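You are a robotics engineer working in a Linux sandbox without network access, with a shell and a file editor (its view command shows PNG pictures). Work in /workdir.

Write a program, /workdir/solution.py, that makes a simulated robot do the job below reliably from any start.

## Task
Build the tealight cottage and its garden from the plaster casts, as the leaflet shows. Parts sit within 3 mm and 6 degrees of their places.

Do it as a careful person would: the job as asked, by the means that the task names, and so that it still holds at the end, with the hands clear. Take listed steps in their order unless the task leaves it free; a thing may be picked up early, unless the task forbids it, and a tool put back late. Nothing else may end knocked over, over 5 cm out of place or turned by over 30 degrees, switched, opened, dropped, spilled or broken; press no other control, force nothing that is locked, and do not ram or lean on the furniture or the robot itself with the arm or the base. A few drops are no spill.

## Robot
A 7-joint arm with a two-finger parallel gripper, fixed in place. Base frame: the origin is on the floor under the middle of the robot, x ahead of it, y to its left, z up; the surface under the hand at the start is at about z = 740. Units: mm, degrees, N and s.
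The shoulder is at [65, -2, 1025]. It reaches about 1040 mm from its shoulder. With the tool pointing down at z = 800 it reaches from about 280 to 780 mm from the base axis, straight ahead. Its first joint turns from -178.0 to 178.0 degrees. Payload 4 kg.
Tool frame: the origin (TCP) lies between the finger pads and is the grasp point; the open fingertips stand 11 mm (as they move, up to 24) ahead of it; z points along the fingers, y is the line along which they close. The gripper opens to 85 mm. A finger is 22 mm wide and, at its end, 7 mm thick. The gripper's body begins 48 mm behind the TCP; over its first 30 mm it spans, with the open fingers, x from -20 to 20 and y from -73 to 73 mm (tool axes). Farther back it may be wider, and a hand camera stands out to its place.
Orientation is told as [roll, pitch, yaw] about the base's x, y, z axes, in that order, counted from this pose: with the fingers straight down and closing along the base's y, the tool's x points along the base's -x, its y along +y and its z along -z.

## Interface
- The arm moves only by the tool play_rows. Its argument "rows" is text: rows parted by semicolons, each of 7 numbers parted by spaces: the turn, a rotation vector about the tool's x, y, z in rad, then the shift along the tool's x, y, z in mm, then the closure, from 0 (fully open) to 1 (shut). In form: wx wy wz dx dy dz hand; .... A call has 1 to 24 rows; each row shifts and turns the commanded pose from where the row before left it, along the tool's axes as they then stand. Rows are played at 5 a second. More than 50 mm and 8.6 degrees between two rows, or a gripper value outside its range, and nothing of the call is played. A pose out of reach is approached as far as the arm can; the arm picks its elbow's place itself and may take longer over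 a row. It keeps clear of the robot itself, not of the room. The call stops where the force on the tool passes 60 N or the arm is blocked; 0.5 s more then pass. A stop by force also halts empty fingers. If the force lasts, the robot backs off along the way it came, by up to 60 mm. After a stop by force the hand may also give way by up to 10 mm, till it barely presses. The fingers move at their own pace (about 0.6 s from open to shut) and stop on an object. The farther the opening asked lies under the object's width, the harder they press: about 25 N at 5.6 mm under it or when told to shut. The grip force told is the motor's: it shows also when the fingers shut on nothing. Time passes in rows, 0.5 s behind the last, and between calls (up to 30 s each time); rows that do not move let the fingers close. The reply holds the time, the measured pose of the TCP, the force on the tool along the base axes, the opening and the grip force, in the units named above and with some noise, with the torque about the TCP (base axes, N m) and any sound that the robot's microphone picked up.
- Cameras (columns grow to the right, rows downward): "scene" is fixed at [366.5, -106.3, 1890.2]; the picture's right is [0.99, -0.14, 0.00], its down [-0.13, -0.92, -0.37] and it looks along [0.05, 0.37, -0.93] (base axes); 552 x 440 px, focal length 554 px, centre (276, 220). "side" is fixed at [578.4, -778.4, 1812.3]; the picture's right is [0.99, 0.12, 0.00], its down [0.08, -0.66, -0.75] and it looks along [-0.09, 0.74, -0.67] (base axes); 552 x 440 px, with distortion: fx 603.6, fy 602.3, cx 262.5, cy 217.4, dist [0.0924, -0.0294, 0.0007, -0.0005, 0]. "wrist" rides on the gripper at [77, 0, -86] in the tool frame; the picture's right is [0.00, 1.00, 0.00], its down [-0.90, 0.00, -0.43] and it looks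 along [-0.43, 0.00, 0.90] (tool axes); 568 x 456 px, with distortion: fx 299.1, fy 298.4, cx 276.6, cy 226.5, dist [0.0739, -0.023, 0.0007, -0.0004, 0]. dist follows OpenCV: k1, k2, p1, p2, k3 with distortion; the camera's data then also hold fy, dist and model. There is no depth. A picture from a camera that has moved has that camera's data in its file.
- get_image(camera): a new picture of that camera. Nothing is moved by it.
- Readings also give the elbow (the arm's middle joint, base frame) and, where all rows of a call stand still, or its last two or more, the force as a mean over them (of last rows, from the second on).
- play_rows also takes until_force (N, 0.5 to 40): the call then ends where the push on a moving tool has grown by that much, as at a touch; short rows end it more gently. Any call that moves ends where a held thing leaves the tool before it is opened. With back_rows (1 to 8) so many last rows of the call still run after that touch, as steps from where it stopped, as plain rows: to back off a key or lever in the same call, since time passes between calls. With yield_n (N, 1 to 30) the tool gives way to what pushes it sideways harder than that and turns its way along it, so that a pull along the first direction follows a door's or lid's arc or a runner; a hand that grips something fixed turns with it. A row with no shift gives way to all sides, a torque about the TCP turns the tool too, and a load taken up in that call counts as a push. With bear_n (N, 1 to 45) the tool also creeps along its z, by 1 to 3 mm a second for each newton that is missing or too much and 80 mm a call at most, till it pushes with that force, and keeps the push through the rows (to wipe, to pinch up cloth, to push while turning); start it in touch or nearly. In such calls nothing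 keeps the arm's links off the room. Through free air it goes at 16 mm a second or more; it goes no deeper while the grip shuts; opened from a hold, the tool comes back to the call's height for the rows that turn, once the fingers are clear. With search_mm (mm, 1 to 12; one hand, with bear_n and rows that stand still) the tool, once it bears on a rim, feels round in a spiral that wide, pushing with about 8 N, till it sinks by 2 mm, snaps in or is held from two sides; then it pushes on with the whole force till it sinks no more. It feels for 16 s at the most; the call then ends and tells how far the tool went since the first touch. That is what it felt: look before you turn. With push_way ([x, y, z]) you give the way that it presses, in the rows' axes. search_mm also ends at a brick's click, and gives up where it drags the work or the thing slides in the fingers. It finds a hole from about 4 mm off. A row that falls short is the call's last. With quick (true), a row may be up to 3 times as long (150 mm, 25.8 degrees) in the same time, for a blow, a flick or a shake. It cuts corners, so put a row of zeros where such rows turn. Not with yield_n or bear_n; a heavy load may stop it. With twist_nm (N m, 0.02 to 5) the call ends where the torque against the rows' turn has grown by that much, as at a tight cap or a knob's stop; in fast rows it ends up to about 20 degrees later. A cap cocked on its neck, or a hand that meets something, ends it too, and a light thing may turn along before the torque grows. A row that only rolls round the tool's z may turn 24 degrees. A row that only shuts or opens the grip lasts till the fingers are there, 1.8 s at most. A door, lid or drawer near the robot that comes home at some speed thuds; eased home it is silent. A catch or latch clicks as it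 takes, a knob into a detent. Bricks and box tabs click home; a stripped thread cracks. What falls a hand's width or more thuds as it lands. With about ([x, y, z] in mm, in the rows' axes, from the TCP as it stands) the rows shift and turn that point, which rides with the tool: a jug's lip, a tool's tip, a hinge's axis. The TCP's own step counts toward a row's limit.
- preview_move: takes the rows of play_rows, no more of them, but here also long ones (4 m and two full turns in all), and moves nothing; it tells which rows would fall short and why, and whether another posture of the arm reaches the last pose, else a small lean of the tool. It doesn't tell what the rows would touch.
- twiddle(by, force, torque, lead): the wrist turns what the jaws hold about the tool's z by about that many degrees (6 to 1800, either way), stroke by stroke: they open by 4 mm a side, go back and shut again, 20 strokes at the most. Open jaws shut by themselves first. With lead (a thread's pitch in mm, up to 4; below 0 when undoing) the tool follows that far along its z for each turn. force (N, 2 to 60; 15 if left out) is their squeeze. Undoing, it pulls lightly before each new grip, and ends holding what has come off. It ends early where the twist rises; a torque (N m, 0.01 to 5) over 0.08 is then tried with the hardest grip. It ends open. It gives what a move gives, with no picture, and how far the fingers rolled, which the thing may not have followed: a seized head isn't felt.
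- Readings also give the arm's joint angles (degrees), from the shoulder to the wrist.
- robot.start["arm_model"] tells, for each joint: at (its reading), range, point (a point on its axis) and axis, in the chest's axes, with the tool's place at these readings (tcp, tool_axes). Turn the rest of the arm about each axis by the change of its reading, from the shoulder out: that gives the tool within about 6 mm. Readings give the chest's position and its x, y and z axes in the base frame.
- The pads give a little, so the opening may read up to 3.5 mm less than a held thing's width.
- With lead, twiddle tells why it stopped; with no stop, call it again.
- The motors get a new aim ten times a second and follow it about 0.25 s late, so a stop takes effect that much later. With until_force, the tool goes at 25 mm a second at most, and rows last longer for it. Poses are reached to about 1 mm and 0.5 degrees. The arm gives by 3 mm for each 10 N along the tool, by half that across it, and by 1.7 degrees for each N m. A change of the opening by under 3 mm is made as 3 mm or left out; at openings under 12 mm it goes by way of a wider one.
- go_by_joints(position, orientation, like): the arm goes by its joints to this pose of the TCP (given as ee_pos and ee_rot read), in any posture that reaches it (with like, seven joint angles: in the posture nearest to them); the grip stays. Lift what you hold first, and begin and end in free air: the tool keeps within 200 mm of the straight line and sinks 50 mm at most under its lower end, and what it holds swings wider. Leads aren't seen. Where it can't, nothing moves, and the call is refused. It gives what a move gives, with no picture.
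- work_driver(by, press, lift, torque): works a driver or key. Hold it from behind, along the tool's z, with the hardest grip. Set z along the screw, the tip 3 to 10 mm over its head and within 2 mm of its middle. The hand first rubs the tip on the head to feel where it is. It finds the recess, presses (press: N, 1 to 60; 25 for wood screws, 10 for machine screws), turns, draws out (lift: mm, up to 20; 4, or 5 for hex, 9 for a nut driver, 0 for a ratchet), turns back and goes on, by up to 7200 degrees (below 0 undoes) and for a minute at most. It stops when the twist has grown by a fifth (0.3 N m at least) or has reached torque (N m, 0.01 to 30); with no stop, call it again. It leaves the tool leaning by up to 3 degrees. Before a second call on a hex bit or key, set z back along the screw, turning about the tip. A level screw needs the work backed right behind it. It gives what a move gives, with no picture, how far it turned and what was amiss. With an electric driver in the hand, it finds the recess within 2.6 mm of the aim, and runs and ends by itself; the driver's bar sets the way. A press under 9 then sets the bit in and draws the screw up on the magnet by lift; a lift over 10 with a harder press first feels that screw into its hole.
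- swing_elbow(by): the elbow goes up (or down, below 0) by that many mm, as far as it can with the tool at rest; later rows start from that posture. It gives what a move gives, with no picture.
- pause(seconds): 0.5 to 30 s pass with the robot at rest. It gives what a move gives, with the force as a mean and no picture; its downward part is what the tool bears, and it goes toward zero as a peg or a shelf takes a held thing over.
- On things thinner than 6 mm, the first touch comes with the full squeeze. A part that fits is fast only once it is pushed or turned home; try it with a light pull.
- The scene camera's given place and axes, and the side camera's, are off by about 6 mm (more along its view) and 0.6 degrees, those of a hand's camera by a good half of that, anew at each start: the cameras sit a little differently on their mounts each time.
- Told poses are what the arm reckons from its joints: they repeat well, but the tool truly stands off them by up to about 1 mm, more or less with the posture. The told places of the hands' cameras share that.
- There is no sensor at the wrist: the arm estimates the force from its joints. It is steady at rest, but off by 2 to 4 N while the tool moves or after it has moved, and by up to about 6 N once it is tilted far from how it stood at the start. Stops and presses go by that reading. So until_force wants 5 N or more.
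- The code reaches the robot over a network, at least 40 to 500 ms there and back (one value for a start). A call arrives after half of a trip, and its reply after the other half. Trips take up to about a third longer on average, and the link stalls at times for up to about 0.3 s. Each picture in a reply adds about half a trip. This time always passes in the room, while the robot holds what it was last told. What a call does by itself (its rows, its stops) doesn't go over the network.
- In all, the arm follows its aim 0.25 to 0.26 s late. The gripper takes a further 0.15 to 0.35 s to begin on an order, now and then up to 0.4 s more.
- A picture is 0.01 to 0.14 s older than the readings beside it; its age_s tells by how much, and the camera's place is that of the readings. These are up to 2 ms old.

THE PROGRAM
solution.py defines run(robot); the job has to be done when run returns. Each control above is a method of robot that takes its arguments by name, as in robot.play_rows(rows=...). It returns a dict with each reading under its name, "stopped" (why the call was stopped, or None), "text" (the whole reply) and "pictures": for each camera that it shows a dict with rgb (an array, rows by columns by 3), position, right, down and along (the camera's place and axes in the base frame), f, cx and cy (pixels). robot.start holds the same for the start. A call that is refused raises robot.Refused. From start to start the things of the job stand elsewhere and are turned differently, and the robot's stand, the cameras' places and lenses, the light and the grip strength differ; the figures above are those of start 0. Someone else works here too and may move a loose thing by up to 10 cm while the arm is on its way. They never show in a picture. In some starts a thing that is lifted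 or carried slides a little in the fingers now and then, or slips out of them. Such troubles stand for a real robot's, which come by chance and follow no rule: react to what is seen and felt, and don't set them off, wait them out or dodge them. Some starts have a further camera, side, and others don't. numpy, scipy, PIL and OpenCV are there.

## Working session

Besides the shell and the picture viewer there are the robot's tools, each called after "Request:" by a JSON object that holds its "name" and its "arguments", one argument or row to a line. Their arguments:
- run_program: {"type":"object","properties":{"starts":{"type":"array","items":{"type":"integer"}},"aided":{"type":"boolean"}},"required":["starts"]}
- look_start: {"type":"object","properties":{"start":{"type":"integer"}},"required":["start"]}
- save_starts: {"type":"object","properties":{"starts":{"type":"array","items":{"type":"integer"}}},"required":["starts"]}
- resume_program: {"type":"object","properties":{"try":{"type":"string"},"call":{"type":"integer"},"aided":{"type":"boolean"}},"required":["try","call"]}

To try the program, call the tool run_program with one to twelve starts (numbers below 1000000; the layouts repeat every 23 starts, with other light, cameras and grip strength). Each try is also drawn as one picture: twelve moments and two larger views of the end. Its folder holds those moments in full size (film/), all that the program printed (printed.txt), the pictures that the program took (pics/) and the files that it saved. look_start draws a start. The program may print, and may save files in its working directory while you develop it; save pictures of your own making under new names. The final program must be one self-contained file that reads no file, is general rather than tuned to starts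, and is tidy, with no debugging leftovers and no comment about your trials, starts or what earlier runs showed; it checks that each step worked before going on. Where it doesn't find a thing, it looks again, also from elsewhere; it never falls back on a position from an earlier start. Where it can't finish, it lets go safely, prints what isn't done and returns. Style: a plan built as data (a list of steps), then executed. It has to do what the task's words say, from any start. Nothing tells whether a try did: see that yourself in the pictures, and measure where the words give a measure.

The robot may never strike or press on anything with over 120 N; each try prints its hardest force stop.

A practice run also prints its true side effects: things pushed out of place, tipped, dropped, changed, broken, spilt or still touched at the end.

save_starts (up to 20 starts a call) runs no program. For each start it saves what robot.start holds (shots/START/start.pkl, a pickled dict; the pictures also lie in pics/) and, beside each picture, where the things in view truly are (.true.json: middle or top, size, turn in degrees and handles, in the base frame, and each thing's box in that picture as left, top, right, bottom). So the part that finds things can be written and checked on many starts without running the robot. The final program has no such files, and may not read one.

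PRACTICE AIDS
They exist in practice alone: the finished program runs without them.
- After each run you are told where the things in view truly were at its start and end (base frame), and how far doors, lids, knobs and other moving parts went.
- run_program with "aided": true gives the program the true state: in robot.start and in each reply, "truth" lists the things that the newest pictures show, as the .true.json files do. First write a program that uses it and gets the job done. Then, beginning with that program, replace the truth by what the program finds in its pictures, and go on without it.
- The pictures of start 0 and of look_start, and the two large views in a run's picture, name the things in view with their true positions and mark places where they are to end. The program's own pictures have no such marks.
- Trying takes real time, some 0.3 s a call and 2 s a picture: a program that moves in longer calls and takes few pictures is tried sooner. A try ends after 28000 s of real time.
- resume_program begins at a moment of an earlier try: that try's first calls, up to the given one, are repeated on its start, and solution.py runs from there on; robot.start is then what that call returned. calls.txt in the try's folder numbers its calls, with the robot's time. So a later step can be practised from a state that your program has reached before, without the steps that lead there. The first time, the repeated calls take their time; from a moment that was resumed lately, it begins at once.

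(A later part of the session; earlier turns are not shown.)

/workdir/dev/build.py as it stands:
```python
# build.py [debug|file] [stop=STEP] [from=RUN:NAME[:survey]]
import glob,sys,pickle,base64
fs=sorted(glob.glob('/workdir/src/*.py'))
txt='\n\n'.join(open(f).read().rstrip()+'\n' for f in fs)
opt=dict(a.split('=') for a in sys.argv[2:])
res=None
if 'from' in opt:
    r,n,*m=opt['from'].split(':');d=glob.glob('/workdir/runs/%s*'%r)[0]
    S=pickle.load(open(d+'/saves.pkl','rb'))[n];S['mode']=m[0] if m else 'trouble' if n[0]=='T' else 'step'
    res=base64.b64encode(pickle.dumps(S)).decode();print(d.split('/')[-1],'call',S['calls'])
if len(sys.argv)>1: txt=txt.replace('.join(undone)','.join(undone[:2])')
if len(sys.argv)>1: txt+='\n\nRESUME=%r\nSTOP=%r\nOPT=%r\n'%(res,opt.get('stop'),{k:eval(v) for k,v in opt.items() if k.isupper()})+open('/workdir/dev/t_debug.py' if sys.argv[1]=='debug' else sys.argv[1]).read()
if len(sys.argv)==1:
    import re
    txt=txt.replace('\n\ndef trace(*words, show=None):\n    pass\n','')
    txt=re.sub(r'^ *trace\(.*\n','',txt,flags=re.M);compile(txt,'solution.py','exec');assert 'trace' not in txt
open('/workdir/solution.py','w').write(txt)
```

Request:
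{"name": "run_program", "arguments": {
  "starts": [48,49,50,51,52,53,54,55,56,57,58,59]
}}

```text
start 48: the program ran to its end; ended at 1770 s after 850 calls; force stops 0; side effects: none; picture: runs/037_start48/film.png
truly, at the start (base frame, mm): garden base middle [481.0, -57.0, 748.0], turned -93.0 degrees; battery tealight middle [708.0, -441.0, 757.0], turned -3.0 degrees; corner post middle [619.0, 311.0, 776.0], turned -164.0 degrees; corner post middle [375.0, 259.0, 776.0], turned 58.0 degrees; corner post middle [372.0, 451.0, 776.0], turned -170.0 degrees; corner post middle [647.0, -3.0, 776.0], turned 59.0 degrees; picket fence middle [394.0, 159.0, 764.0], turned -95.0 degrees; picket fence middle [434.0, 155.0, 764.0], turned -95.0 degrees; side wall middle [474.0, 151.0, 776.0], turned -95.0 degrees; side wall middle [514.0, 148.0, 776.0], turned -95.0 degrees; door wall middle [554.0, 144.0, 776.0], turned -95.0 degrees; window wall middle [594.0, 140.0, 776.0], turned -95.0 degrees; cottage gable middle [485.0, 308.0, 770.0], turned 167.0 degrees; roof slab middle [399.0, -376.0, 754.0], turned -129.0 degrees; chimney pot middle [607.0, -170.0, 752.0], turned 168.0 degrees; potted fir middle [729.0, -293.0, 769.0], turned -111.0 degrees
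truly, at the end (base frame, mm): garden base middle [481.0, -57.0, 748.0], turned -93.0 degrees; battery tealight middle [503.0, -57.0, 767.0], turned 130.0 degrees; corner post middle [538.0, -11.0, 783.0], turned 176.0 degrees; corner post middle [474.0, -8.0, 783.0], turned -93.0 degrees; corner post middle [469.0, -104.0, 783.0], turned -4.0 degrees; corner post middle [533.0, -107.0, 783.0], turned 87.0 degrees; picket fence middle [394.0, 159.0, 764.0], turned -95.0 degrees; picket fence middle [434.0, 155.0, 764.0], turned -95.0 degrees; side wall middle [501.0, -105.0, 784.0], turned -3.0 degrees; side wall middle [506.0, -10.0, 784.0], turned -3.0 degrees; door wall middle [472.0, -56.0, 784.0], turned -93.0 degrees; window wall middle [536.0, -60.0, 784.0], turned -93.0 degrees; cottage gable middle [507.0, -10.0, 842.0], turned 87.0 degrees; roof slab middle [399.0, -376.0, 754.0], turned -129.0 degrees; chimney pot middle [607.0, -170.0, 752.0], turned 168.0 degrees; potted fir middle [729.0, -293.0, 769.0], turned -111.0 degrees
ridge: the arm stopped: stopped in row 7: the held thing left the tool; the commanded pose is now the measured one.
ridge: the ridge is not where it was.
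ridge: no grasp suits it.
ridge: no grasp suits it.
ridge: no grasp suits it.
ridge: no grasp suits it.
ridge: no grasp suits it.
ridge: no grasp suits it.
Stopping: the ridge could not be set.
Not done: ridge, back slab, front slab, left chimney pot, right chimney pot, left fence, right fence, left fir, right fir.

start 49: the program ran to its end; ended at 1108 s after 533 calls; force stops 0; side effects: ct front broken; picture: runs/037_start49/film.png
truly, at the start (base frame, mm): garden base middle [476.0, 466.0, 748.0], turned -44.0 degrees; battery tealight middle [857.0, 176.0, 757.0], turned 168.0 degrees; corner post middle [74.0, 611.0, 776.0], turned -146.0 degrees; corner post middle [344.0, 281.0, 776.0], turned 151.0 degrees; corner post middle [257.0, 378.0, 776.0], turned -31.0 degrees; corner post middle [214.0, 703.0, 776.0], turned 115.0 degrees; picket fence middle [182.0, 455.0, 764.0], turned -48.0 degrees; picket fence middle [212.0, 481.0, 764.0], turned -48.0 degrees; side wall middle [242.0, 508.0, 776.0], turned -48.0 degrees; side wall middle [272.0, 535.0, 776.0], turned -48.0 degrees; door wall middle [302.0, 561.0, 776.0], turned -48.0 degrees; window wall middle [332.0, 588.0, 776.0], turned -48.0 degrees; cottage gable middle [324.0, 743.0, 770.0], turned 87.0 degrees; roof slab middle [639.0, 271.0, 754.0], turned 163.0 degrees; chimney pot middle [444.0, 235.0, 752.0], turned -47.0 degrees; potted fir middle [375.0, 383.0, 769.0], turned 21.0 degrees
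truly, at the end (base frame, mm): garden base middle [476.0, 466.0, 748.0], turned -44.0 degrees; battery tealight middle [492.0, 483.0, 767.0], turned 170.0 degrees; corner post middle [505.0, 426.0, 783.0], turned 46.0 degrees; corner post middle [548.0, 472.0, 783.0], turned 136.0 degrees; corner post middle [435.0, 492.0, 783.0], turned -44.0 degrees; corner post middle [479.0, 539.0, 783.0], turned -134.0 degrees; picket fence middle [182.0, 455.0, 764.0], turned -48.0 degrees; picket fence middle [212.0, 481.0, 764.0], turned -48.0 degrees; side wall middle [456.0, 515.0, 784.0], turned 46.0 degrees; side wall middle [527.0, 449.0, 784.0], turned 47.0 degrees; door wall middle [-2472.0, -13082.0, -59972.0], turned -48.0 degrees; window wall middle [514.0, 506.0, 784.0], turned -44.0 degrees; cottage gable middle [324.0, 743.0, 770.0], turned 87.0 degrees; roof slab middle [639.0, 271.0, 754.0], turned 163.0 degrees; chimney pot middle [444.0, 235.0, 752.0], turned -47.0 degrees; potted fir middle [375.0, 383.0, 769.0], turned 21.0 degrees
Looking again: no chimney pot in sight.
door wall: the fingers did not close on it as expected.
Looking again: no door wall in sight.
Looking again: no door wall, chimney pot in sight.
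Looking again: no door wall in sight.
Stopping: the door wall could not be set.
Not done: door wall, left gable, right gable, ridge, back slab, front slab, left chimney pot, right chimney pot, left fence, right fence, left fir, right fir.

start 50: the program ran to its end; ended at 1347 s after 697 calls; force stops 0; side effects: none; picture: runs/037_start50/film.png
truly, at the start (base frame, mm): garden base middle [465.0, 303.0, 748.0], turned -52.0 degrees; battery tealight middle [806.0, 150.0, 757.0], turned -179.0 degrees; corner post middle [244.0, 695.0, 776.0], turned -8.0 degrees; corner post middle [187.0, 514.0, 776.0], turned -107.0 degrees; corner post middle [368.0, 215.0, 776.0], turned -104.0 degrees; corner post middle [479.0, 517.0, 776.0], turned 118.0 degrees; picket fence middle [231.0, 370.0, 764.0], turned -47.0 degrees; picket fence middle [260.0, 397.0, 764.0], turned -47.0 degrees; side wall middle [290.0, 425.0, 776.0], turned -47.0 degrees; side wall middle [319.0, 452.0, 776.0], turned -47.0 degrees; door wall middle [348.0, 479.0, 776.0], turned -47.0 degrees; window wall middle [378.0, 506.0, 776.0], turned -47.0 degrees; cottage gable middle [258.0, 596.0, 770.0], turned 143.0 degrees; roof slab middle [499.0, 56.0, 754.0], turned 144.0 degrees; chimney pot middle [665.0, -63.0, 752.0], turned 149.0 degrees; potted fir middle [661.0, 251.0, 769.0], turned -31.0 degrees
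truly, at the end (base frame, mm): garden base middle [465.0, 303.0, 748.0], turned -52.0 degrees; battery tealight middle [483.0, 317.0, 767.0], turned -65.0 degrees; corner post middle [479.0, 375.0, 783.0], turned -142.0 degrees; corner post middle [488.0, 259.0, 783.0], turned 38.0 degrees; corner post middle [539.0, 299.0, 783.0], turned 128.0 degrees; corner post middle [429.0, 335.0, 783.0], turned -52.0 degrees; picket fence middle [440.0, 227.0, 764.0], turned 128.0 degrees; picket fence middle [385.0, 296.0, 764.0], turned -52.0 degrees; side wall middle [454.0, 355.0, 784.0], turned 38.0 degrees; side wall middle [513.0, 279.0, 784.0], turned -142.0 degrees; door wall middle [458.0, 297.0, 784.0], turned -52.0 degrees; window wall middle [509.0, 337.0, 784.0], turned -52.0 degrees; cottage gable middle [454.0, 355.0, 842.0], turned 128.0 degrees; roof slab middle [458.0, 296.0, 842.0], turned -52.0 degrees; chimney pot middle [454.0, 354.0, 873.0], turned 157.0 degrees; potted fir middle [488.0, 221.0, 777.0], turned 141.0 degrees
The cottage and its garden are built.

start 51: the program ran to its end; ended at 1275 s after 726 calls; force stops 0; side effects: none; picture: runs/037_start51/film.png
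truly, at the start (base frame, mm): garden base middle [544.0, 471.0, 748.0], turned -36.0 degrees; battery tealight middle [758.0, 384.0, 757.0], turned 90.0 degrees; corner post middle [93.0, 611.0, 776.0], turned -170.0 degrees; corner post middle [297.0, 367.0, 776.0], turned 122.0 degrees; corner post middle [214.0, 571.0, 776.0], turned 39.0 degrees; corner post middle [116.0, 518.0, 776.0], turned -162.0 degrees; picket fence middle [272.0, 455.0, 764.0], turned -36.0 degrees; picket fence middle [295.0, 487.0, 764.0], turned -36.0 degrees; side wall middle [319.0, 520.0, 776.0], turned -36.0 degrees; side wall middle [343.0, 552.0, 776.0], turned -36.0 degrees; door wall middle [366.0, 584.0, 776.0], turned -36.0 degrees; window wall middle [390.0, 617.0, 776.0], turned -36.0 degrees; cottage gable middle [189.0, 659.0, 770.0], turned -34.0 degrees; roof slab middle [592.0, 166.0, 754.0], turned 61.0 degrees; chimney pot middle [676.0, 21.0, 752.0], turned 71.0 degrees; potted fir middle [904.0, 287.0, 769.0], turned -36.0 degrees
truly, at the end (base frame, mm): garden base middle [544.0, 471.0, 748.0], turned -36.0 degrees; battery tealight middle [558.0, 490.0, 767.0], turned 84.0 degrees; corner post middle [616.0, 487.0, 783.0], turned 144.0 degrees; corner post middle [538.0, 544.0, 783.0], turned -126.0 degrees; corner post middle [500.0, 492.0, 783.0], turned -36.0 degrees; corner post middle [577.0, 435.0, 783.0], turned 54.0 degrees; picket fence middle [540.0, 391.0, 764.0], turned -37.0 degrees; picket fence middle [469.0, 443.0, 764.0], turned -36.0 degrees; side wall middle [597.0, 461.0, 784.0], turned -126.0 degrees; side wall middle [519.0, 518.0, 784.0], turned 54.0 degrees; door wall middle [539.0, 464.0, 784.0], turned -36.0 degrees; window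 wall middle [577.0, 515.0, 784.0], turned 144.0 degrees; cottage gable middle [519.0, 518.0, 842.0], turned -36.0 degrees; roof slab middle [578.0, 517.0, 842.0], turned 144.0 degrees; chimney pot middle [596.0, 461.0, 873.0], turned 67.0 degrees; potted fir middle [587.0, 398.0, 777.0], turned 99.0 degrees
The cottage and its garden are built.

start 52: the program ran to its end; ended at 1159 s after 623 calls; force stops 0; side effects: none; picture: runs/037_start52/film.png
truly, at the start (base frame, mm): garden base middle [467.0, 315.0, 748.0], turned -101.0 degrees; battery tealight middle [614.0, 14.0, 757.0], turned -51.0 degrees; corner post middle [168.0, 589.0, 776.0], turned 151.0 degrees; corner post middle [178.0, 498.0, 776.0], turned -56.0 degrees; corner post middle [211.0, 563.0, 776.0], turned 97.0 degrees; corner post middle [591.0, 435.0, 776.0], turned 83.0 degrees; picket fence middle [244.0, 381.0, 764.0], turned -45.0 degrees; picket fence middle [272.0, 409.0, 764.0], turned -45.0 degrees; side wall middle [301.0, 438.0, 776.0], turned -45.0 degrees; side wall middle [329.0, 466.0, 776.0], turned -45.0 degrees; door wall middle [357.0, 495.0, 776.0], turned -45.0 degrees; window wall middle [385.0, 523.0, 776.0], turned -45.0 degrees; cottage gable middle [152.0, 703.0, 770.0], turned 60.0 degrees; roof slab middle [565.0, 118.0, 754.0], turned -28.0 degrees; chimney pot middle [812.0, 58.0, 752.0], turned 146.0 degrees; potted fir middle [704.0, -48.0, 769.0], turned 43.0 degrees
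truly, at the end (base frame, mm): garden base middle [467.0, 315.0, 748.0], turned -101.0 degrees; battery tealight middle [490.0, 311.0, 767.0], turned -46.0 degrees; corner post middle [467.0, 364.0, 783.0], turned -101.0 degrees; corner post middle [531.0, 352.0, 783.0], turned 169.0 degrees; corner post middle [449.0, 270.0, 783.0], turned -11.0 degrees; corner post middle [512.0, 258.0, 783.0], turned 79.0 degrees; picket fence middle [393.0, 285.0, 764.0], turned 79.0 degrees; picket fence middle [410.0, 371.0, 764.0], turned 79.0 degrees; side wall middle [480.0, 264.0, 784.0], turned 169.0 degrees; side wall middle [499.0, 358.0, 784.0], turned -11.0 degrees; door wall middle [458.0, 317.0, 784.0], turned 79.0 degrees; window wall middle [522.0, 305.0, 784.0], turned -101.0 degrees; cottage gable middle [499.0, 358.0, 842.0], turned -101.0 degrees; roof slab middle [523.0, 305.0, 842.0], turned 79.0 degrees; chimney pot middle [480.0, 264.0, 873.0], turned 151.0 degrees; potted fir middle [450.0, 398.0, 777.0], turned 34.0 degrees
The cottage and its garden are built.

start 53: the program ran to its end; ended at 1469 s after 823 calls; force stops 0; side effects: none; picture: runs/037_start53/film.png
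truly, at the start (base frame, mm): garden base middle [440.0, 356.0, 748.0], turned 40.0 degrees; battery tealight middle [677.0, 194.0, 757.0], turned -48.0 degrees; corner post middle [298.0, 268.0, 776.0], turned -146.0 degrees; corner post middle [199.0, 693.0, 776.0], turned -54.0 degrees; corner post middle [428.0, 522.0, 776.0], turned 162.0 degrees; corner post middle [401.0, 581.0, 776.0], turned 128.0 degrees; picket fence middle [157.0, 416.0, 764.0], turned -68.0 degrees; picket fence middle [194.0, 431.0, 764.0], turned -68.0 degrees; side wall middle [231.0, 447.0, 776.0], turned -68.0 degrees; side wall middle [268.0, 462.0, 776.0], turned -68.0 degrees; door wall middle [305.0, 477.0, 776.0], turned -68.0 degrees; window wall middle [342.0, 492.0, 776.0], turned -68.0 degrees; cottage gable middle [21.0, 544.0, 770.0], turned 14.0 degrees; roof slab middle [692.0, 6.0, 754.0], turned -37.0 degrees; chimney pot middle [593.0, 329.0, 752.0], turned 19.0 degrees; potted fir middle [545.0, 235.0, 769.0], turned -71.0 degrees
truly, at the end (base frame, mm): garden base middle [440.0, 356.0, 748.0], turned 40.0 degrees; battery tealight middle [425.0, 374.0, 767.0], turned -36.0 degrees; corner post middle [367.0, 367.0, 783.0], turned -50.0 degrees; corner post middle [441.0, 429.0, 783.0], turned -141.0 degrees; corner post middle [409.0, 318.0, 783.0], turned 41.0 degrees; corner post middle [482.0, 381.0, 783.0], turned 131.0 degrees; picket fence middle [516.0, 334.0, 764.0], turned 40.0 degrees; picket fence middle [449.0, 277.0, 764.0], turned -139.0 degrees; side wall middle [461.0, 405.0, 784.0], turned 131.0 degrees; side wall middle [388.0, 342.0, 784.0], turned 131.0 degrees; door wall middle [446.0, 349.0, 784.0], turned -139.0 degrees; window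 wall middle [404.0, 398.0, 784.0], turned -139.0 degrees; cottage gable middle [462.0, 405.0, 842.0], turned -140.0 degrees; roof slab middle [404.0, 400.0, 842.0], turned -140.0 degrees; chimney pot middle [388.0, 344.0, 873.0], turned 29.0 degrees; potted fir middle [521.0, 382.0, 777.0], turned -75.0 degrees
right wall: the arm stopped: stopped in row 6: the held thing left the tool; the commanded pose is now the measured one.
back slab: the slab is not where it was.
The cottage and its garden are built.

start 54: the program ran to its end; ended at 1155 s after 632 calls; force stops 0; side effects: none; picture: runs/037_start54/film.png
truly, at the start (base frame, mm): garden base middle [502.0, 338.0, 748.0], turned 44.0 degrees; battery tealight middle [544.0, 166.0, 757.0], turned -51.0 degrees; corner post middle [460.0, 621.0, 776.0], turned 1.0 degrees; corner post middle [206.0, 660.0, 776.0], turned 129.0 degrees; corner post middle [121.0, 519.0, 776.0], turned -134.0 degrees; corner post middle [167.0, 503.0, 776.0], turned -147.0 degrees; picket fence middle [266.0, 322.0, 764.0], turned -26.0 degrees; picket fence middle [283.0, 358.0, 764.0], turned -26.0 degrees; side wall middle [300.0, 394.0, 776.0], turned -26.0 degrees; side wall middle [318.0, 430.0, 776.0], turned -26.0 degrees; door wall middle [335.0, 466.0, 776.0], turned -26.0 degrees; window wall middle [352.0, 503.0, 776.0], turned -26.0 degrees; cottage gable middle [225.0, 564.0, 770.0], turned -129.0 degrees; roof slab middle [751.0, -103.0, 754.0], turned -131.0 degrees; chimney pot middle [662.0, -27.0, 752.0], turned 71.0 degrees; potted fir middle [720.0, 132.0, 769.0], turned -104.0 degrees
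truly, at the end (base frame, mm): garden base middle [502.0, 338.0, 748.0], turned 44.0 degrees; battery tealight middle [486.0, 355.0, 767.0], turned -51.0 degrees; corner post middle [429.0, 344.0, 783.0], turned -46.0 degrees; corner post middle [542.0, 365.0, 783.0], turned 134.0 degrees; corner post middle [473.0, 298.0, 783.0], turned 44.0 degrees; corner post middle [498.0, 411.0, 783.0], turned -136.0 degrees; picket fence middle [580.0, 321.0, 764.0], turned -136.0 degrees; picket fence middle [517.0, 260.0, 764.0], turned -136.0 degrees; side wall middle [520.0, 389.0, 784.0], turned 134.0 degrees; side wall middle [451.0, 322.0, 784.0], turned 134.0 degrees; door wall middle [508.0, 332.0, 784.0], turned 44.0 degrees; window wall middle [463.0, 378.0, 784.0], turned -136.0 degrees; cottage gable middle [451.0, 321.0, 842.0], turned -135.0 degrees; roof slab middle [462.0, 379.0, 842.0], turned -136.0 degrees; chimney pot middle [452.0, 321.0, 873.0], turned 71.0 degrees; potted fir middle [469.0, 261.0, 777.0], turned -15.0 degrees
The cottage and its garden are built.

start 55: the program ran to its end; ended at 1488 s after 712 calls; force stops 0; side effects: none; picture: runs/037_start55/film.png
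truly, at the start (base frame, mm): garden base middle [494.0, 355.0, 748.0], turned -49.0 degrees; battery tealight middle [409.0, 238.0, 757.0], turned -141.0 degrees; corner post middle [567.0, 199.0, 776.0], turned -87.0 degrees; corner post middle [452.0, 751.0, 776.0], turned -20.0 degrees; corner post middle [281.0, 599.0, 776.0], turned -136.0 degrees; corner post middle [335.0, 261.0, 776.0], turned 162.0 degrees; picket fence middle [301.0, 463.0, 764.0], turned -55.0 degrees; picket fence middle [334.0, 486.0, 764.0], turned -55.0 degrees; side wall middle [366.0, 509.0, 776.0], turned -55.0 degrees; side wall middle [399.0, 532.0, 776.0], turned -55.0 degrees; door wall middle [432.0, 555.0, 776.0], turned -55.0 degrees; window wall middle [465.0, 578.0, 776.0], turned -55.0 degrees; cottage gable middle [159.0, 622.0, 770.0], turned 88.0 degrees; roof slab middle [680.0, 236.0, 754.0], turned -115.0 degrees; chimney pot middle [711.0, 105.0, 752.0], turned -112.0 degrees; potted fir middle [880.0, 229.0, 769.0], turned 136.0 degrees
truly, at the end (base frame, mm): garden base middle [494.0, 355.0, 748.0], turned -49.0 degrees; battery tealight middle [511.0, 371.0, 767.0], turned -135.0 degrees; corner post middle [518.0, 313.0, 783.0], turned 42.0 degrees; corner post middle [504.0, 428.0, 783.0], turned -139.0 degrees; corner post middle [455.0, 385.0, 783.0], turned -49.0 degrees; corner post middle [567.0, 356.0, 783.0], turned 131.0 degrees; picket fence middle [473.0, 278.0, 764.0], turned 131.0 degrees; picket fence middle [415.0, 344.0, 764.0], turned 131.0 degrees; side wall middle [479.0, 406.0, 784.0], turned -139.0 degrees; side wall middle [543.0, 335.0, 784.0], turned 41.0 degrees; door wall middle [486.0, 350.0, 784.0], turned -49.0 degrees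; window wall middle [535.0, 392.0, 784.0], turned -49.0 degrees; cottage gable middle [479.0, 407.0, 842.0], turned 131.0 degrees; roof slab middle [537.0, 392.0, 842.0], turned 131.0 degrees; chimney pot middle [479.0, 406.0, 873.0], turned -116.0 degrees; potted fir middle [520.0, 275.0, 777.0], turned -78.0 degrees
right gable: it has shifted in the fingers.
The cottage and its garden are built.

start 56: the program ran to its end; ended at 1201 s after 687 calls; force stops 0; side effects: none; picture: runs/037_start56/film.png
truly, at the start (base frame, mm): garden base middle [459.0, 218.0, 748.0], turned -134.0 degrees; battery tealight middle [669.0, 166.0, 757.0], turned 0.0 degrees; corner post middle [183.0, 358.0, 776.0], turned 169.0 degrees; corner post middle [290.0, 237.0, 776.0], turned 48.0 degrees; corner post middle [301.0, 141.0, 776.0], turned -141.0 degrees; corner post middle [312.0, 548.0, 776.0], turned 34.0 degrees; picket fence middle [240.0, 298.0, 764.0], turned -46.0 degrees; picket fence middle [269.0, 326.0, 764.0], turned -46.0 degrees; side wall middle [298.0, 354.0, 776.0], turned -46.0 degrees; side wall middle [326.0, 382.0, 776.0], turned -46.0 degrees; door wall middle [355.0, 410.0, 776.0], turned -46.0 degrees; window wall middle [384.0, 438.0, 776.0], turned -46.0 degrees; cottage gable middle [189.0, 604.0, 770.0], turned -21.0 degrees; roof slab middle [509.0, -50.0, 754.0], turned 135.0 degrees; chimney pot middle [739.0, 71.0, 752.0], turned -117.0 degrees; potted fir middle [749.0, 141.0, 769.0], turned -23.0 degrees
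truly, at the end (base frame, mm): garden base middle [459.0, 218.0, 748.0], turned -134.0 degrees; battery tealight middle [475.0, 201.0, 767.0], turned -3.0 degrees; corner post middle [419.0, 190.0, 783.0], turned -45.0 degrees; corner post middle [464.0, 145.0, 783.0], turned 46.0 degrees; corner post middle [532.0, 213.0, 783.0], turned 135.0 degrees; corner post middle [486.0, 258.0, 783.0], turned -135.0 degrees; picket fence middle [381.0, 233.0, 764.0], turned 46.0 degrees; picket fence middle [442.0, 296.0, 764.0], turned 46.0 degrees; side wall middle [441.0, 167.0, 784.0], turned -44.0 degrees; side wall middle [509.0, 236.0, 784.0], turned 136.0 degrees; door wall middle [452.0, 224.0, 784.0], turned -134.0 degrees; window wall middle [499.0, 179.0, 784.0], turned 45.0 degrees; cottage gable middle [441.0, 168.0, 842.0], turned 45.0 degrees; roof slab middle [452.0, 225.0, 842.0], turned -135.0 degrees; chimney pot middle [509.0, 236.0, 873.0], turned -103.0 degrees; potted fir middle [381.0, 186.0, 777.0], turned -23.0 degrees
back slab: the slab is not where it was.
The cottage and its garden are built.

start 57: the program ran to its end; ended at 1806 s after 755 calls; force stops 0; side effects: none; picture: runs/037_start57/film.png
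truly, at the start (base frame, mm): garden base middle [427.0, 324.0, 748.0], turned 149.0 degrees; battery tealight middle [747.0, 104.0, 757.0], turned 111.0 degrees; corner post middle [400.0, 597.0, 776.0], turned -130.0 degrees; corner post middle [501.0, 456.0, 776.0], turned 0.0 degrees; corner post middle [259.0, 648.0, 776.0], turned -175.0 degrees; corner post middle [518.0, 551.0, 776.0], turned 61.0 degrees; picket fence middle [204.0, 432.0, 764.0], turned -49.0 degrees; picket fence middle [235.0, 458.0, 764.0], turned -49.0 degrees; side wall middle [265.0, 484.0, 776.0], turned -49.0 degrees; side wall middle [295.0, 510.0, 776.0], turned -49.0 degrees; door wall middle [326.0, 536.0, 776.0], turned -49.0 degrees; window wall middle [356.0, 562.0, 776.0], turned -49.0 degrees; cottage gable middle [106.0, 695.0, 770.0], turned -173.0 degrees; roof slab middle [517.0, 111.0, 754.0], turned -69.0 degrees; chimney pot middle [637.0, -6.0, 752.0], turned 110.0 degrees; potted fir middle [676.0, 330.0, 769.0], turned -35.0 degrees
truly, at the end (base frame, mm): garden base middle [427.0, 324.0, 748.0], turned 149.0 degrees; battery tealight middle [415.0, 305.0, 767.0], turned 111.0 degrees; corner post middle [390.0, 356.0, 783.0], turned -121.0 degrees; corner post middle [358.0, 301.0, 783.0], turned -31.0 degrees; corner post middle [473.0, 308.0, 783.0], turned 150.0 degrees; corner post middle [440.0, 252.0, 783.0], turned 59.0 degrees; picket fence middle [204.0, 432.0, 764.0], turned -49.0 degrees; picket fence middle [235.0, 458.0, 764.0], turned -49.0 degrees; side wall middle [374.0, 329.0, 784.0], turned -121.0 degrees; side wall middle [457.0, 280.0, 784.0], turned -121.0 degrees; door wall middle [432.0, 332.0, 784.0], turned 150.0 degrees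; window wall middle [399.0, 277.0, 784.0], turned -31.0 degrees; cottage gable middle [457.0, 280.0, 842.0], turned 150.0 degrees; roof slab middle [517.0, 111.0, 754.0], turned -69.0 degrees; chimney pot middle [637.0, -6.0, 752.0], turned 110.0 degrees; potted fir middle [676.0, 330.0, 769.0], turned -35.0 degrees
ridge: the ridge is not where it was.
ridge: no grasp suits it.
ridge: no grasp suits it.
ridge: no grasp suits it.
ridge: no grasp suits it.
ridge: no grasp suits it.
ridge: no grasp suits it.
ridge: no grasp suits it.
Stopping: the ridge could not be set.
Not done: ridge, back slab, front slab, left chimney pot, right chimney pot, left fence, right fence, left fir, right fir.

start 58: the program ran to its end; ended at 1287 s after 582 calls; force stops 0; side effects: none; picture: runs/037_start58/film.png
truly, at the start (base frame, mm): garden base middle [416.0, 208.0, 748.0], turned -104.0 degrees; battery tealight middle [622.0, 141.0, 757.0], turned 26.0 degrees; corner post middle [367.0, 536.0, 776.0], turned -6.0 degrees; corner post middle [0.0, 462.0, 776.0], turned 136.0 degrees; corner post middle [109.0, 379.0, 776.0], turned -85.0 degrees; corner post middle [543.0, 341.0, 776.0], turned -55.0 degrees; picket fence middle [235.0, 302.0, 764.0], turned -39.0 degrees; picket fence middle [260.0, 333.0, 764.0], turned -39.0 degrees; side wall middle [286.0, 364.0, 776.0], turned -39.0 degrees; side wall middle [311.0, 395.0, 776.0], turned -39.0 degrees; door wall middle [337.0, 426.0, 776.0], turned -39.0 degrees; window wall middle [362.0, 457.0, 776.0], turned -39.0 degrees; cottage gable middle [140.0, 614.0, 770.0], turned 64.0 degrees; roof slab middle [523.0, 26.0, 754.0], turned 87.0 degrees; chimney pot middle [773.0, 8.0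, 752.0], turned -130.0 degrees; potted fir middle [621.0, 280.0, 769.0], turned -176.0 degrees
truly, at the end (base frame, mm): garden base middle [416.0, 208.0, 748.0], turned -104.0 degrees; battery tealight middle [439.0, 202.0, 767.0], turned 27.0 degrees; corner post middle [396.0, 163.0, 783.0], turned -14.0 degrees; corner post middle [481.0, 241.0, 783.0], turned 165.0 degrees; corner post middle [458.0, 148.0, 783.0], turned 76.0 degrees; corner post middle [419.0, 256.0, 783.0], turned -104.0 degrees; picket fence middle [341.0, 181.0, 764.0], turned 76.0 degrees; picket fence middle [363.0, 267.0, 764.0], turned 76.0 degrees; side wall middle [427.0, 155.0, 784.0], turned 166.0 degrees; side wall middle [450.0, 249.0, 784.0], turned 166.0 degrees; door wall middle [408.0, 209.0, 784.0], turned 76.0 degrees; window wall middle [470.0, 194.0, 784.0], turned 76.0 degrees; cottage gable middle [451.0, 249.0, 842.0], turned 76.0 degrees; roof slab middle [407.0, 211.0, 842.0], turned -104.0 degrees; chimney pot middle [427.0, 156.0, 873.0], turned -129.0 degrees; potted fir middle [403.0, 292.0, 777.0], turned 170.0 degrees
The cottage and its garden are built.

start 59: the program ran to its end; ended at 1441 s after 665 calls; force stops 0; side effects: none; picture: runs/037_start59/film.png
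truly, at the start (base frame, mm): garden base middle [433.0, 443.0, 748.0], turned -51.0 degrees; battery tealight middle [382.0, 630.0, 757.0], turned -172.0 degrees; corner post middle [234.0, 842.0, 776.0], turned 88.0 degrees; corner post middle [111.0, 563.0, 776.0], turned 24.0 degrees; corner post middle [80.0, 699.0, 776.0], turned 31.0 degrees; corner post middle [458.0, 605.0, 776.0], turned -42.0 degrees; picket fence middle [169.0, 461.0, 764.0], turned -52.0 degrees; picket fence middle [200.0, 486.0, 764.0], turned -52.0 degrees; side wall middle [232.0, 510.0, 776.0], turned -52.0 degrees; side wall middle [263.0, 535.0, 776.0], turned -52.0 degrees; door wall middle [295.0, 559.0, 776.0], turned -52.0 degrees; window wall middle [326.0, 584.0, 776.0], turned -52.0 degrees; cottage gable middle [147.0, 628.0, 770.0], turned 24.0 degrees; roof slab middle [395.0, 248.0, 754.0], turned -71.0 degrees; chimney pot middle [745.0, 117.0, 752.0], turned 142.0 degrees; potted fir middle [775.0, 280.0, 769.0], turned -160.0 degrees
truly, at the end (base frame, mm): garden base middle [433.0, 443.0, 748.0], turned -51.0 degrees; battery tealight middle [452.0, 458.0, 767.0], turned -177.0 degrees; corner post middle [446.0, 515.0, 783.0], turned -141.0 degrees; corner post middle [396.0, 474.0, 783.0], turned -51.0 degrees; corner post middle [457.0, 400.0, 783.0], turned 39.0 degrees; corner post middle [506.0, 440.0, 783.0], turned 129.0 degrees; picket fence middle [354.0, 434.0, 764.0], turned 129.0 degrees; picket fence middle [410.0, 366.0, 764.0], turned 129.0 degrees; side wall middle [421.0, 495.0, 784.0], turned -141.0 degrees; side wall middle [481.0, 420.0, 784.0], turned 39.0 degrees; door wall middle [426.0, 437.0, 784.0], turned -51.0 degrees; window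 wall middle [476.0, 477.0, 784.0], turned -51.0 degrees; cottage gable middle [421.0, 495.0, 842.0], turned -51.0 degrees; roof slab middle [426.0, 436.0, 842.0], turned -51.0 degrees; chimney pot middle [421.0, 494.0, 873.0], turned 137.0 degrees; potted fir middle [457.0, 362.0, 777.0], turned -30.0 degrees
The cottage and its garden are built.
```

```bash
cd /workdir; ls runs/037_start49 runs/037_start49/film | head -40; ls runs/037_start49/pics | wc -l; wc -l runs/037_start49/calls.txt; sed -n 1,12p runs/037_start49/calls.txt | cut -c1-250
```

```text
runs/037_start49:
calls.txt
film
film.png
pics
printed.txt
solution.py

runs/037_start49/film:
00_0s.png
01_38s.png
02_84s.png
03_120s.png
04_174s.png
05_260s.png
06_366s.png
07_502s.png
08_693s.png
09_812s.png
10_953s.png
11_1108s.png
334
533 runs/037_start49/calls.txt
1 1.5 s play_rows
2 2.5 s play_rows
3 4.5 s play_rows
4 5.5 s play_rows
5 6.7 s play_rows
6 7.7 s play_rows
7 8.7 s play_rows
8 12.3 s play_rows
9 15.7 s play_rows
10 16.0 s get_image
11 19.1 s play_rows
12 19.4 s get_image
```

View /workdir/runs/037_start57/film.png

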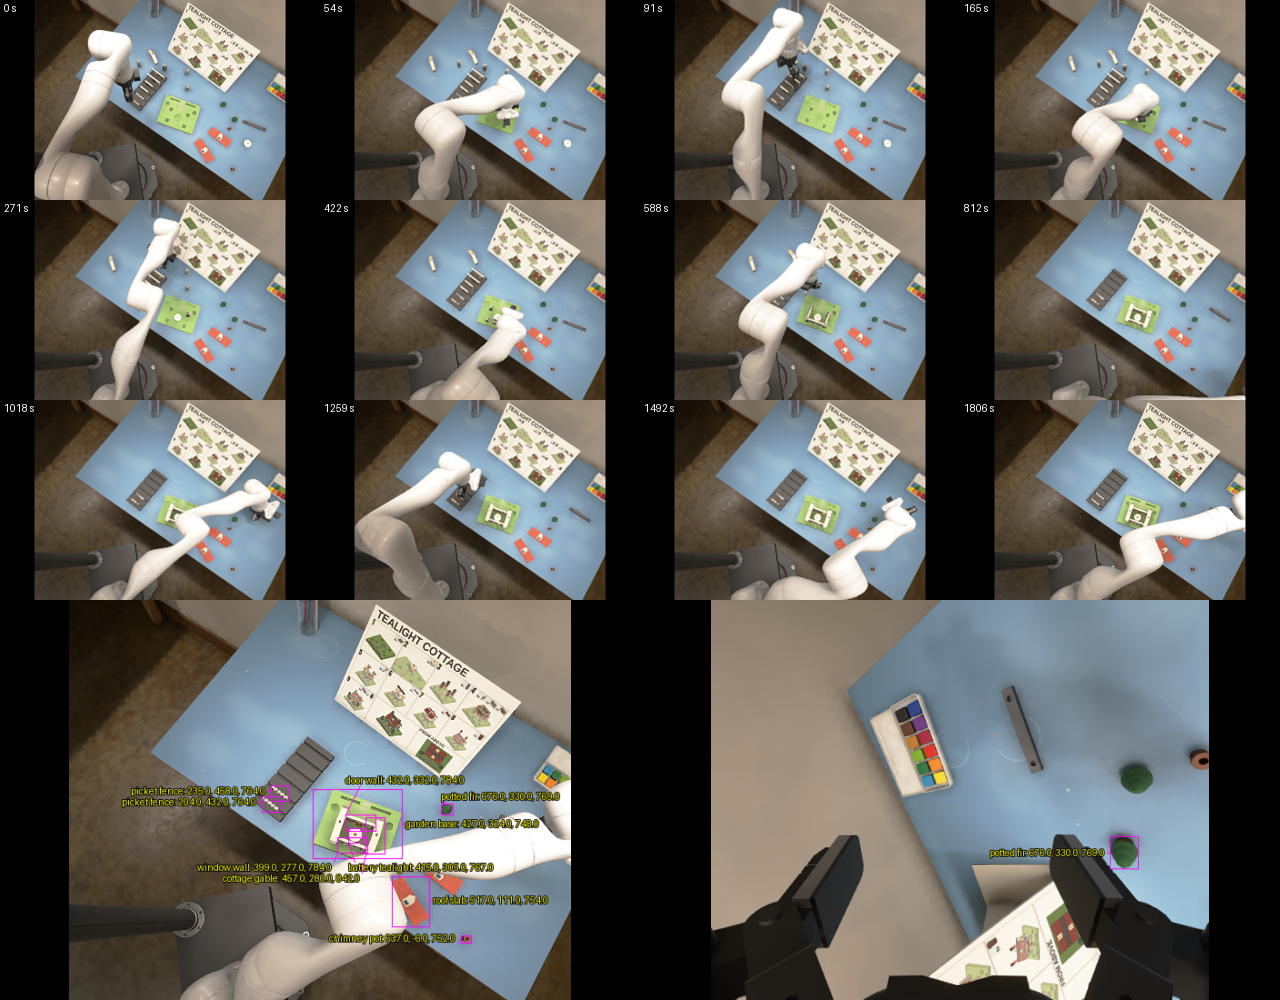

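```bash
cd /workdir && python3 dev/build.py debug
```

```text
(no output)
```

Request:
{"name": "run_program", "arguments": {
  "starts": [48,49,57]
}}

```text
start 48: the program ran to its end; ended at 1327 s after 732 calls; force stops 0; side effects: none; picture: runs/038_start48/film.png
truly, at the start (base frame, mm): garden base middle [481.0, -57.0, 748.0], turned -93.0 degrees; battery tealight middle [708.0, -441.0, 757.0], turned -3.0 degrees; corner post middle [619.0, 311.0, 776.0], turned -164.0 degrees; corner post middle [375.0, 259.0, 776.0], turned 58.0 degrees; corner post middle [372.0, 451.0, 776.0], turned -170.0 degrees; corner post middle [647.0, -3.0, 776.0], turned 59.0 degrees; picket fence middle [394.0, 159.0, 764.0], turned -95.0 degrees; picket fence middle [434.0, 155.0, 764.0], turned -95.0 degrees; side wall middle [474.0, 151.0, 776.0], turned -95.0 degrees; side wall middle [514.0, 148.0, 776.0], turned -95.0 degrees; door wall middle [554.0, 144.0, 776.0], turned -95.0 degrees; window wall middle [594.0, 140.0, 776.0], turned -95.0 degrees; cottage gable middle [485.0, 308.0, 770.0], turned 167.0 degrees; roof slab middle [399.0, -376.0, 754.0], turned -129.0 degrees; chimney pot middle [607.0, -170.0, 752.0], turned 168.0 degrees; potted fir middle [729.0, -293.0, 769.0], turned -111.0 degrees
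truly, at the end (base frame, mm): garden base middle [481.0, -57.0, 748.0], turned -93.0 degrees; battery tealight middle [503.0, -58.0, 767.0], turned 129.0 degrees; corner post middle [538.0, -11.0, 783.0], turned 177.0 degrees; corner post middle [474.0, -8.0, 783.0], turned -93.0 degrees; corner post middle [469.0, -104.0, 783.0], turned -3.0 degrees; corner post middle [533.0, -108.0, 783.0], turned 87.0 degrees; picket fence middle [412.0, -97.0, 764.0], turned 87.0 degrees; picket fence middle [416.0, -9.0, 764.0], turned -93.0 degrees; side wall middle [501.0, -106.0, 784.0], turned 177.0 degrees; side wall middle [506.0, -10.0, 784.0], turned 177.0 degrees; door wall middle [472.0, -56.0, 784.0], turned -93.0 degrees; window wall middle [536.0, -59.0, 784.0], turned -93.0 degrees; cottage gable middle [506.0, -10.0, 842.0], turned 87.0 degrees; roof slab middle [470.0, -56.0, 842.0], turned -93.0 degrees; chimney pot middle [506.0, -10.0, 873.0], turned 162.0 degrees; potted fir middle [443.0, -133.0, 777.0], turned 51.0 degrees
front slab: it has shifted in the fingers.
The cottage and its garden are built.
built 20 N 29.0 presses 21

start 49: the program ran to its end; ended at 2068 s after 919 calls; force stops 0; side effects: ct front broken; picture: runs/038_start49/film.png
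truly, at the start (base frame, mm): garden base middle [476.0, 466.0, 748.0], turned -44.0 degrees; battery tealight middle [857.0, 176.0, 757.0], turned 168.0 degrees; corner post middle [74.0, 611.0, 776.0], turned -146.0 degrees; corner post middle [344.0, 281.0, 776.0], turned 151.0 degrees; corner post middle [257.0, 378.0, 776.0], turned -31.0 degrees; corner post middle [214.0, 703.0, 776.0], turned 115.0 degrees; picket fence middle [182.0, 455.0, 764.0], turned -48.0 degrees; picket fence middle [212.0, 481.0, 764.0], turned -48.0 degrees; side wall middle [242.0, 508.0, 776.0], turned -48.0 degrees; side wall middle [272.0, 535.0, 776.0], turned -48.0 degrees; door wall middle [302.0, 561.0, 776.0], turned -48.0 degrees; window wall middle [332.0, 588.0, 776.0], turned -48.0 degrees; cottage gable middle [324.0, 743.0, 770.0], turned 87.0 degrees; roof slab middle [639.0, 271.0, 754.0], turned 163.0 degrees; chimney pot middle [444.0, 235.0, 752.0], turned -47.0 degrees; potted fir middle [375.0, 383.0, 769.0], turned 21.0 degrees
truly, at the end (base frame, mm): garden base middle [476.0, 466.0, 748.0], turned -44.0 degrees; battery tealight middle [492.0, 482.0, 767.0], turned 169.0 degrees; corner post middle [549.0, 472.0, 783.0], turned 136.0 degrees; corner post middle [435.0, 493.0, 783.0], turned -44.0 degrees; corner post middle [504.0, 426.0, 783.0], turned 46.0 degrees; corner post middle [479.0, 539.0, 783.0], turned -134.0 degrees; picket fence middle [176.0, 447.0, 764.0], turned -49.0 degrees; picket fence middle [206.0, 474.0, 764.0], turned -49.0 degrees; side wall middle [457.0, 516.0, 784.0], turned 46.0 degrees; side wall middle [526.0, 448.0, 784.0], turned -134.0 degrees; door wall middle [-2472.0, -13082.0, -59972.0], turned -48.0 degrees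; window wall middle [514.0, 506.0, 784.0], turned -44.0 degrees; cottage gable middle [324.0, 743.0, 770.0], turned 87.0 degrees; roof slab middle [639.0, 271.0, 754.0], turned 163.0 degrees; chimney pot middle [444.0, 235.0, 752.0], turned -47.0 degrees; potted fir middle [375.0, 383.0, 769.0], turned 21.0 degrees
door wall: it has shifted in the fingers.
door wall: the door wall is not where it was.
door wall: no grasp suits it.
door wall: the door wall is not where it was.
door wall: the door wall is not where it was.
door wall: the door wall is not where it was.
door wall: the door wall is not where it was.
door wall: the fingers did not close on it as expected.
door wall: the door wall is not where it was.
Stopping: the door wall could not be set.
Not done: door wall, left gable.
built 8 N 35.0 presses 8

start 57: the program ran to its end; ended at 1589 s after 788 calls; force stops 0; side effects: none; picture: runs/038_start57/film.png
truly, at the start (base frame, mm): garden base middle [427.0, 324.0, 748.0], turned 149.0 degrees; battery tealight middle [747.0, 104.0, 757.0], turned 111.0 degrees; corner post middle [400.0, 597.0, 776.0], turned -130.0 degrees; corner post middle [501.0, 456.0, 776.0], turned 0.0 degrees; corner post middle [259.0, 648.0, 776.0], turned -175.0 degrees; corner post middle [518.0, 551.0, 776.0], turned 61.0 degrees; picket fence middle [204.0, 432.0, 764.0], turned -49.0 degrees; picket fence middle [235.0, 458.0, 764.0], turned -49.0 degrees; side wall middle [265.0, 484.0, 776.0], turned -49.0 degrees; side wall middle [295.0, 510.0, 776.0], turned -49.0 degrees; door wall middle [326.0, 536.0, 776.0], turned -49.0 degrees; window wall middle [356.0, 562.0, 776.0], turned -49.0 degrees; cottage gable middle [106.0, 695.0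, 770.0], turned -173.0 degrees; roof slab middle [517.0, 111.0, 754.0], turned -69.0 degrees; chimney pot middle [637.0, -6.0, 752.0], turned 110.0 degrees; potted fir middle [676.0, 330.0, 769.0], turned -35.0 degrees
truly, at the end (base frame, mm): garden base middle [427.0, 324.0, 748.0], turned 149.0 degrees; battery tealight middle [415.0, 305.0, 767.0], turned 115.0 degrees; corner post middle [358.0, 301.0, 783.0], turned -31.0 degrees; corner post middle [390.0, 356.0, 783.0], turned -121.0 degrees; corner post middle [473.0, 307.0, 783.0], turned 150.0 degrees; corner post middle [440.0, 252.0, 783.0], turned 60.0 degrees; picket fence middle [423.0, 404.0, 764.0], turned -31.0 degrees; picket fence middle [499.0, 359.0, 764.0], turned -31.0 degrees; side wall middle [374.0, 328.0, 784.0], turned -121.0 degrees; side wall middle [457.0, 279.0, 784.0], turned 59.0 degrees; door wall middle [431.0, 332.0, 784.0], turned -31.0 degrees; window wall middle [399.0, 277.0, 784.0], turned -30.0 degrees; cottage gable middle [457.0, 279.0, 842.0], turned 149.0 degrees; roof slab middle [433.0, 332.0, 842.0], turned 149.0 degrees; chimney pot middle [456.0, 279.0, 873.0], turned 19.0 degrees; potted fir middle [511.0, 313.0, 777.0], turned 29.0 degrees
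front left post: it has shifted in the fingers.
window wall: the arm stopped: stopped in row 6: the held thing left the tool; the commanded pose is now the measured one.
left wall: it has shifted in the fingers.
right wall: it has shifted in the fingers.
front slab: it has shifted in the fingers.
The cottage and its garden are built.
built 20 N 23.3 presses 20
```

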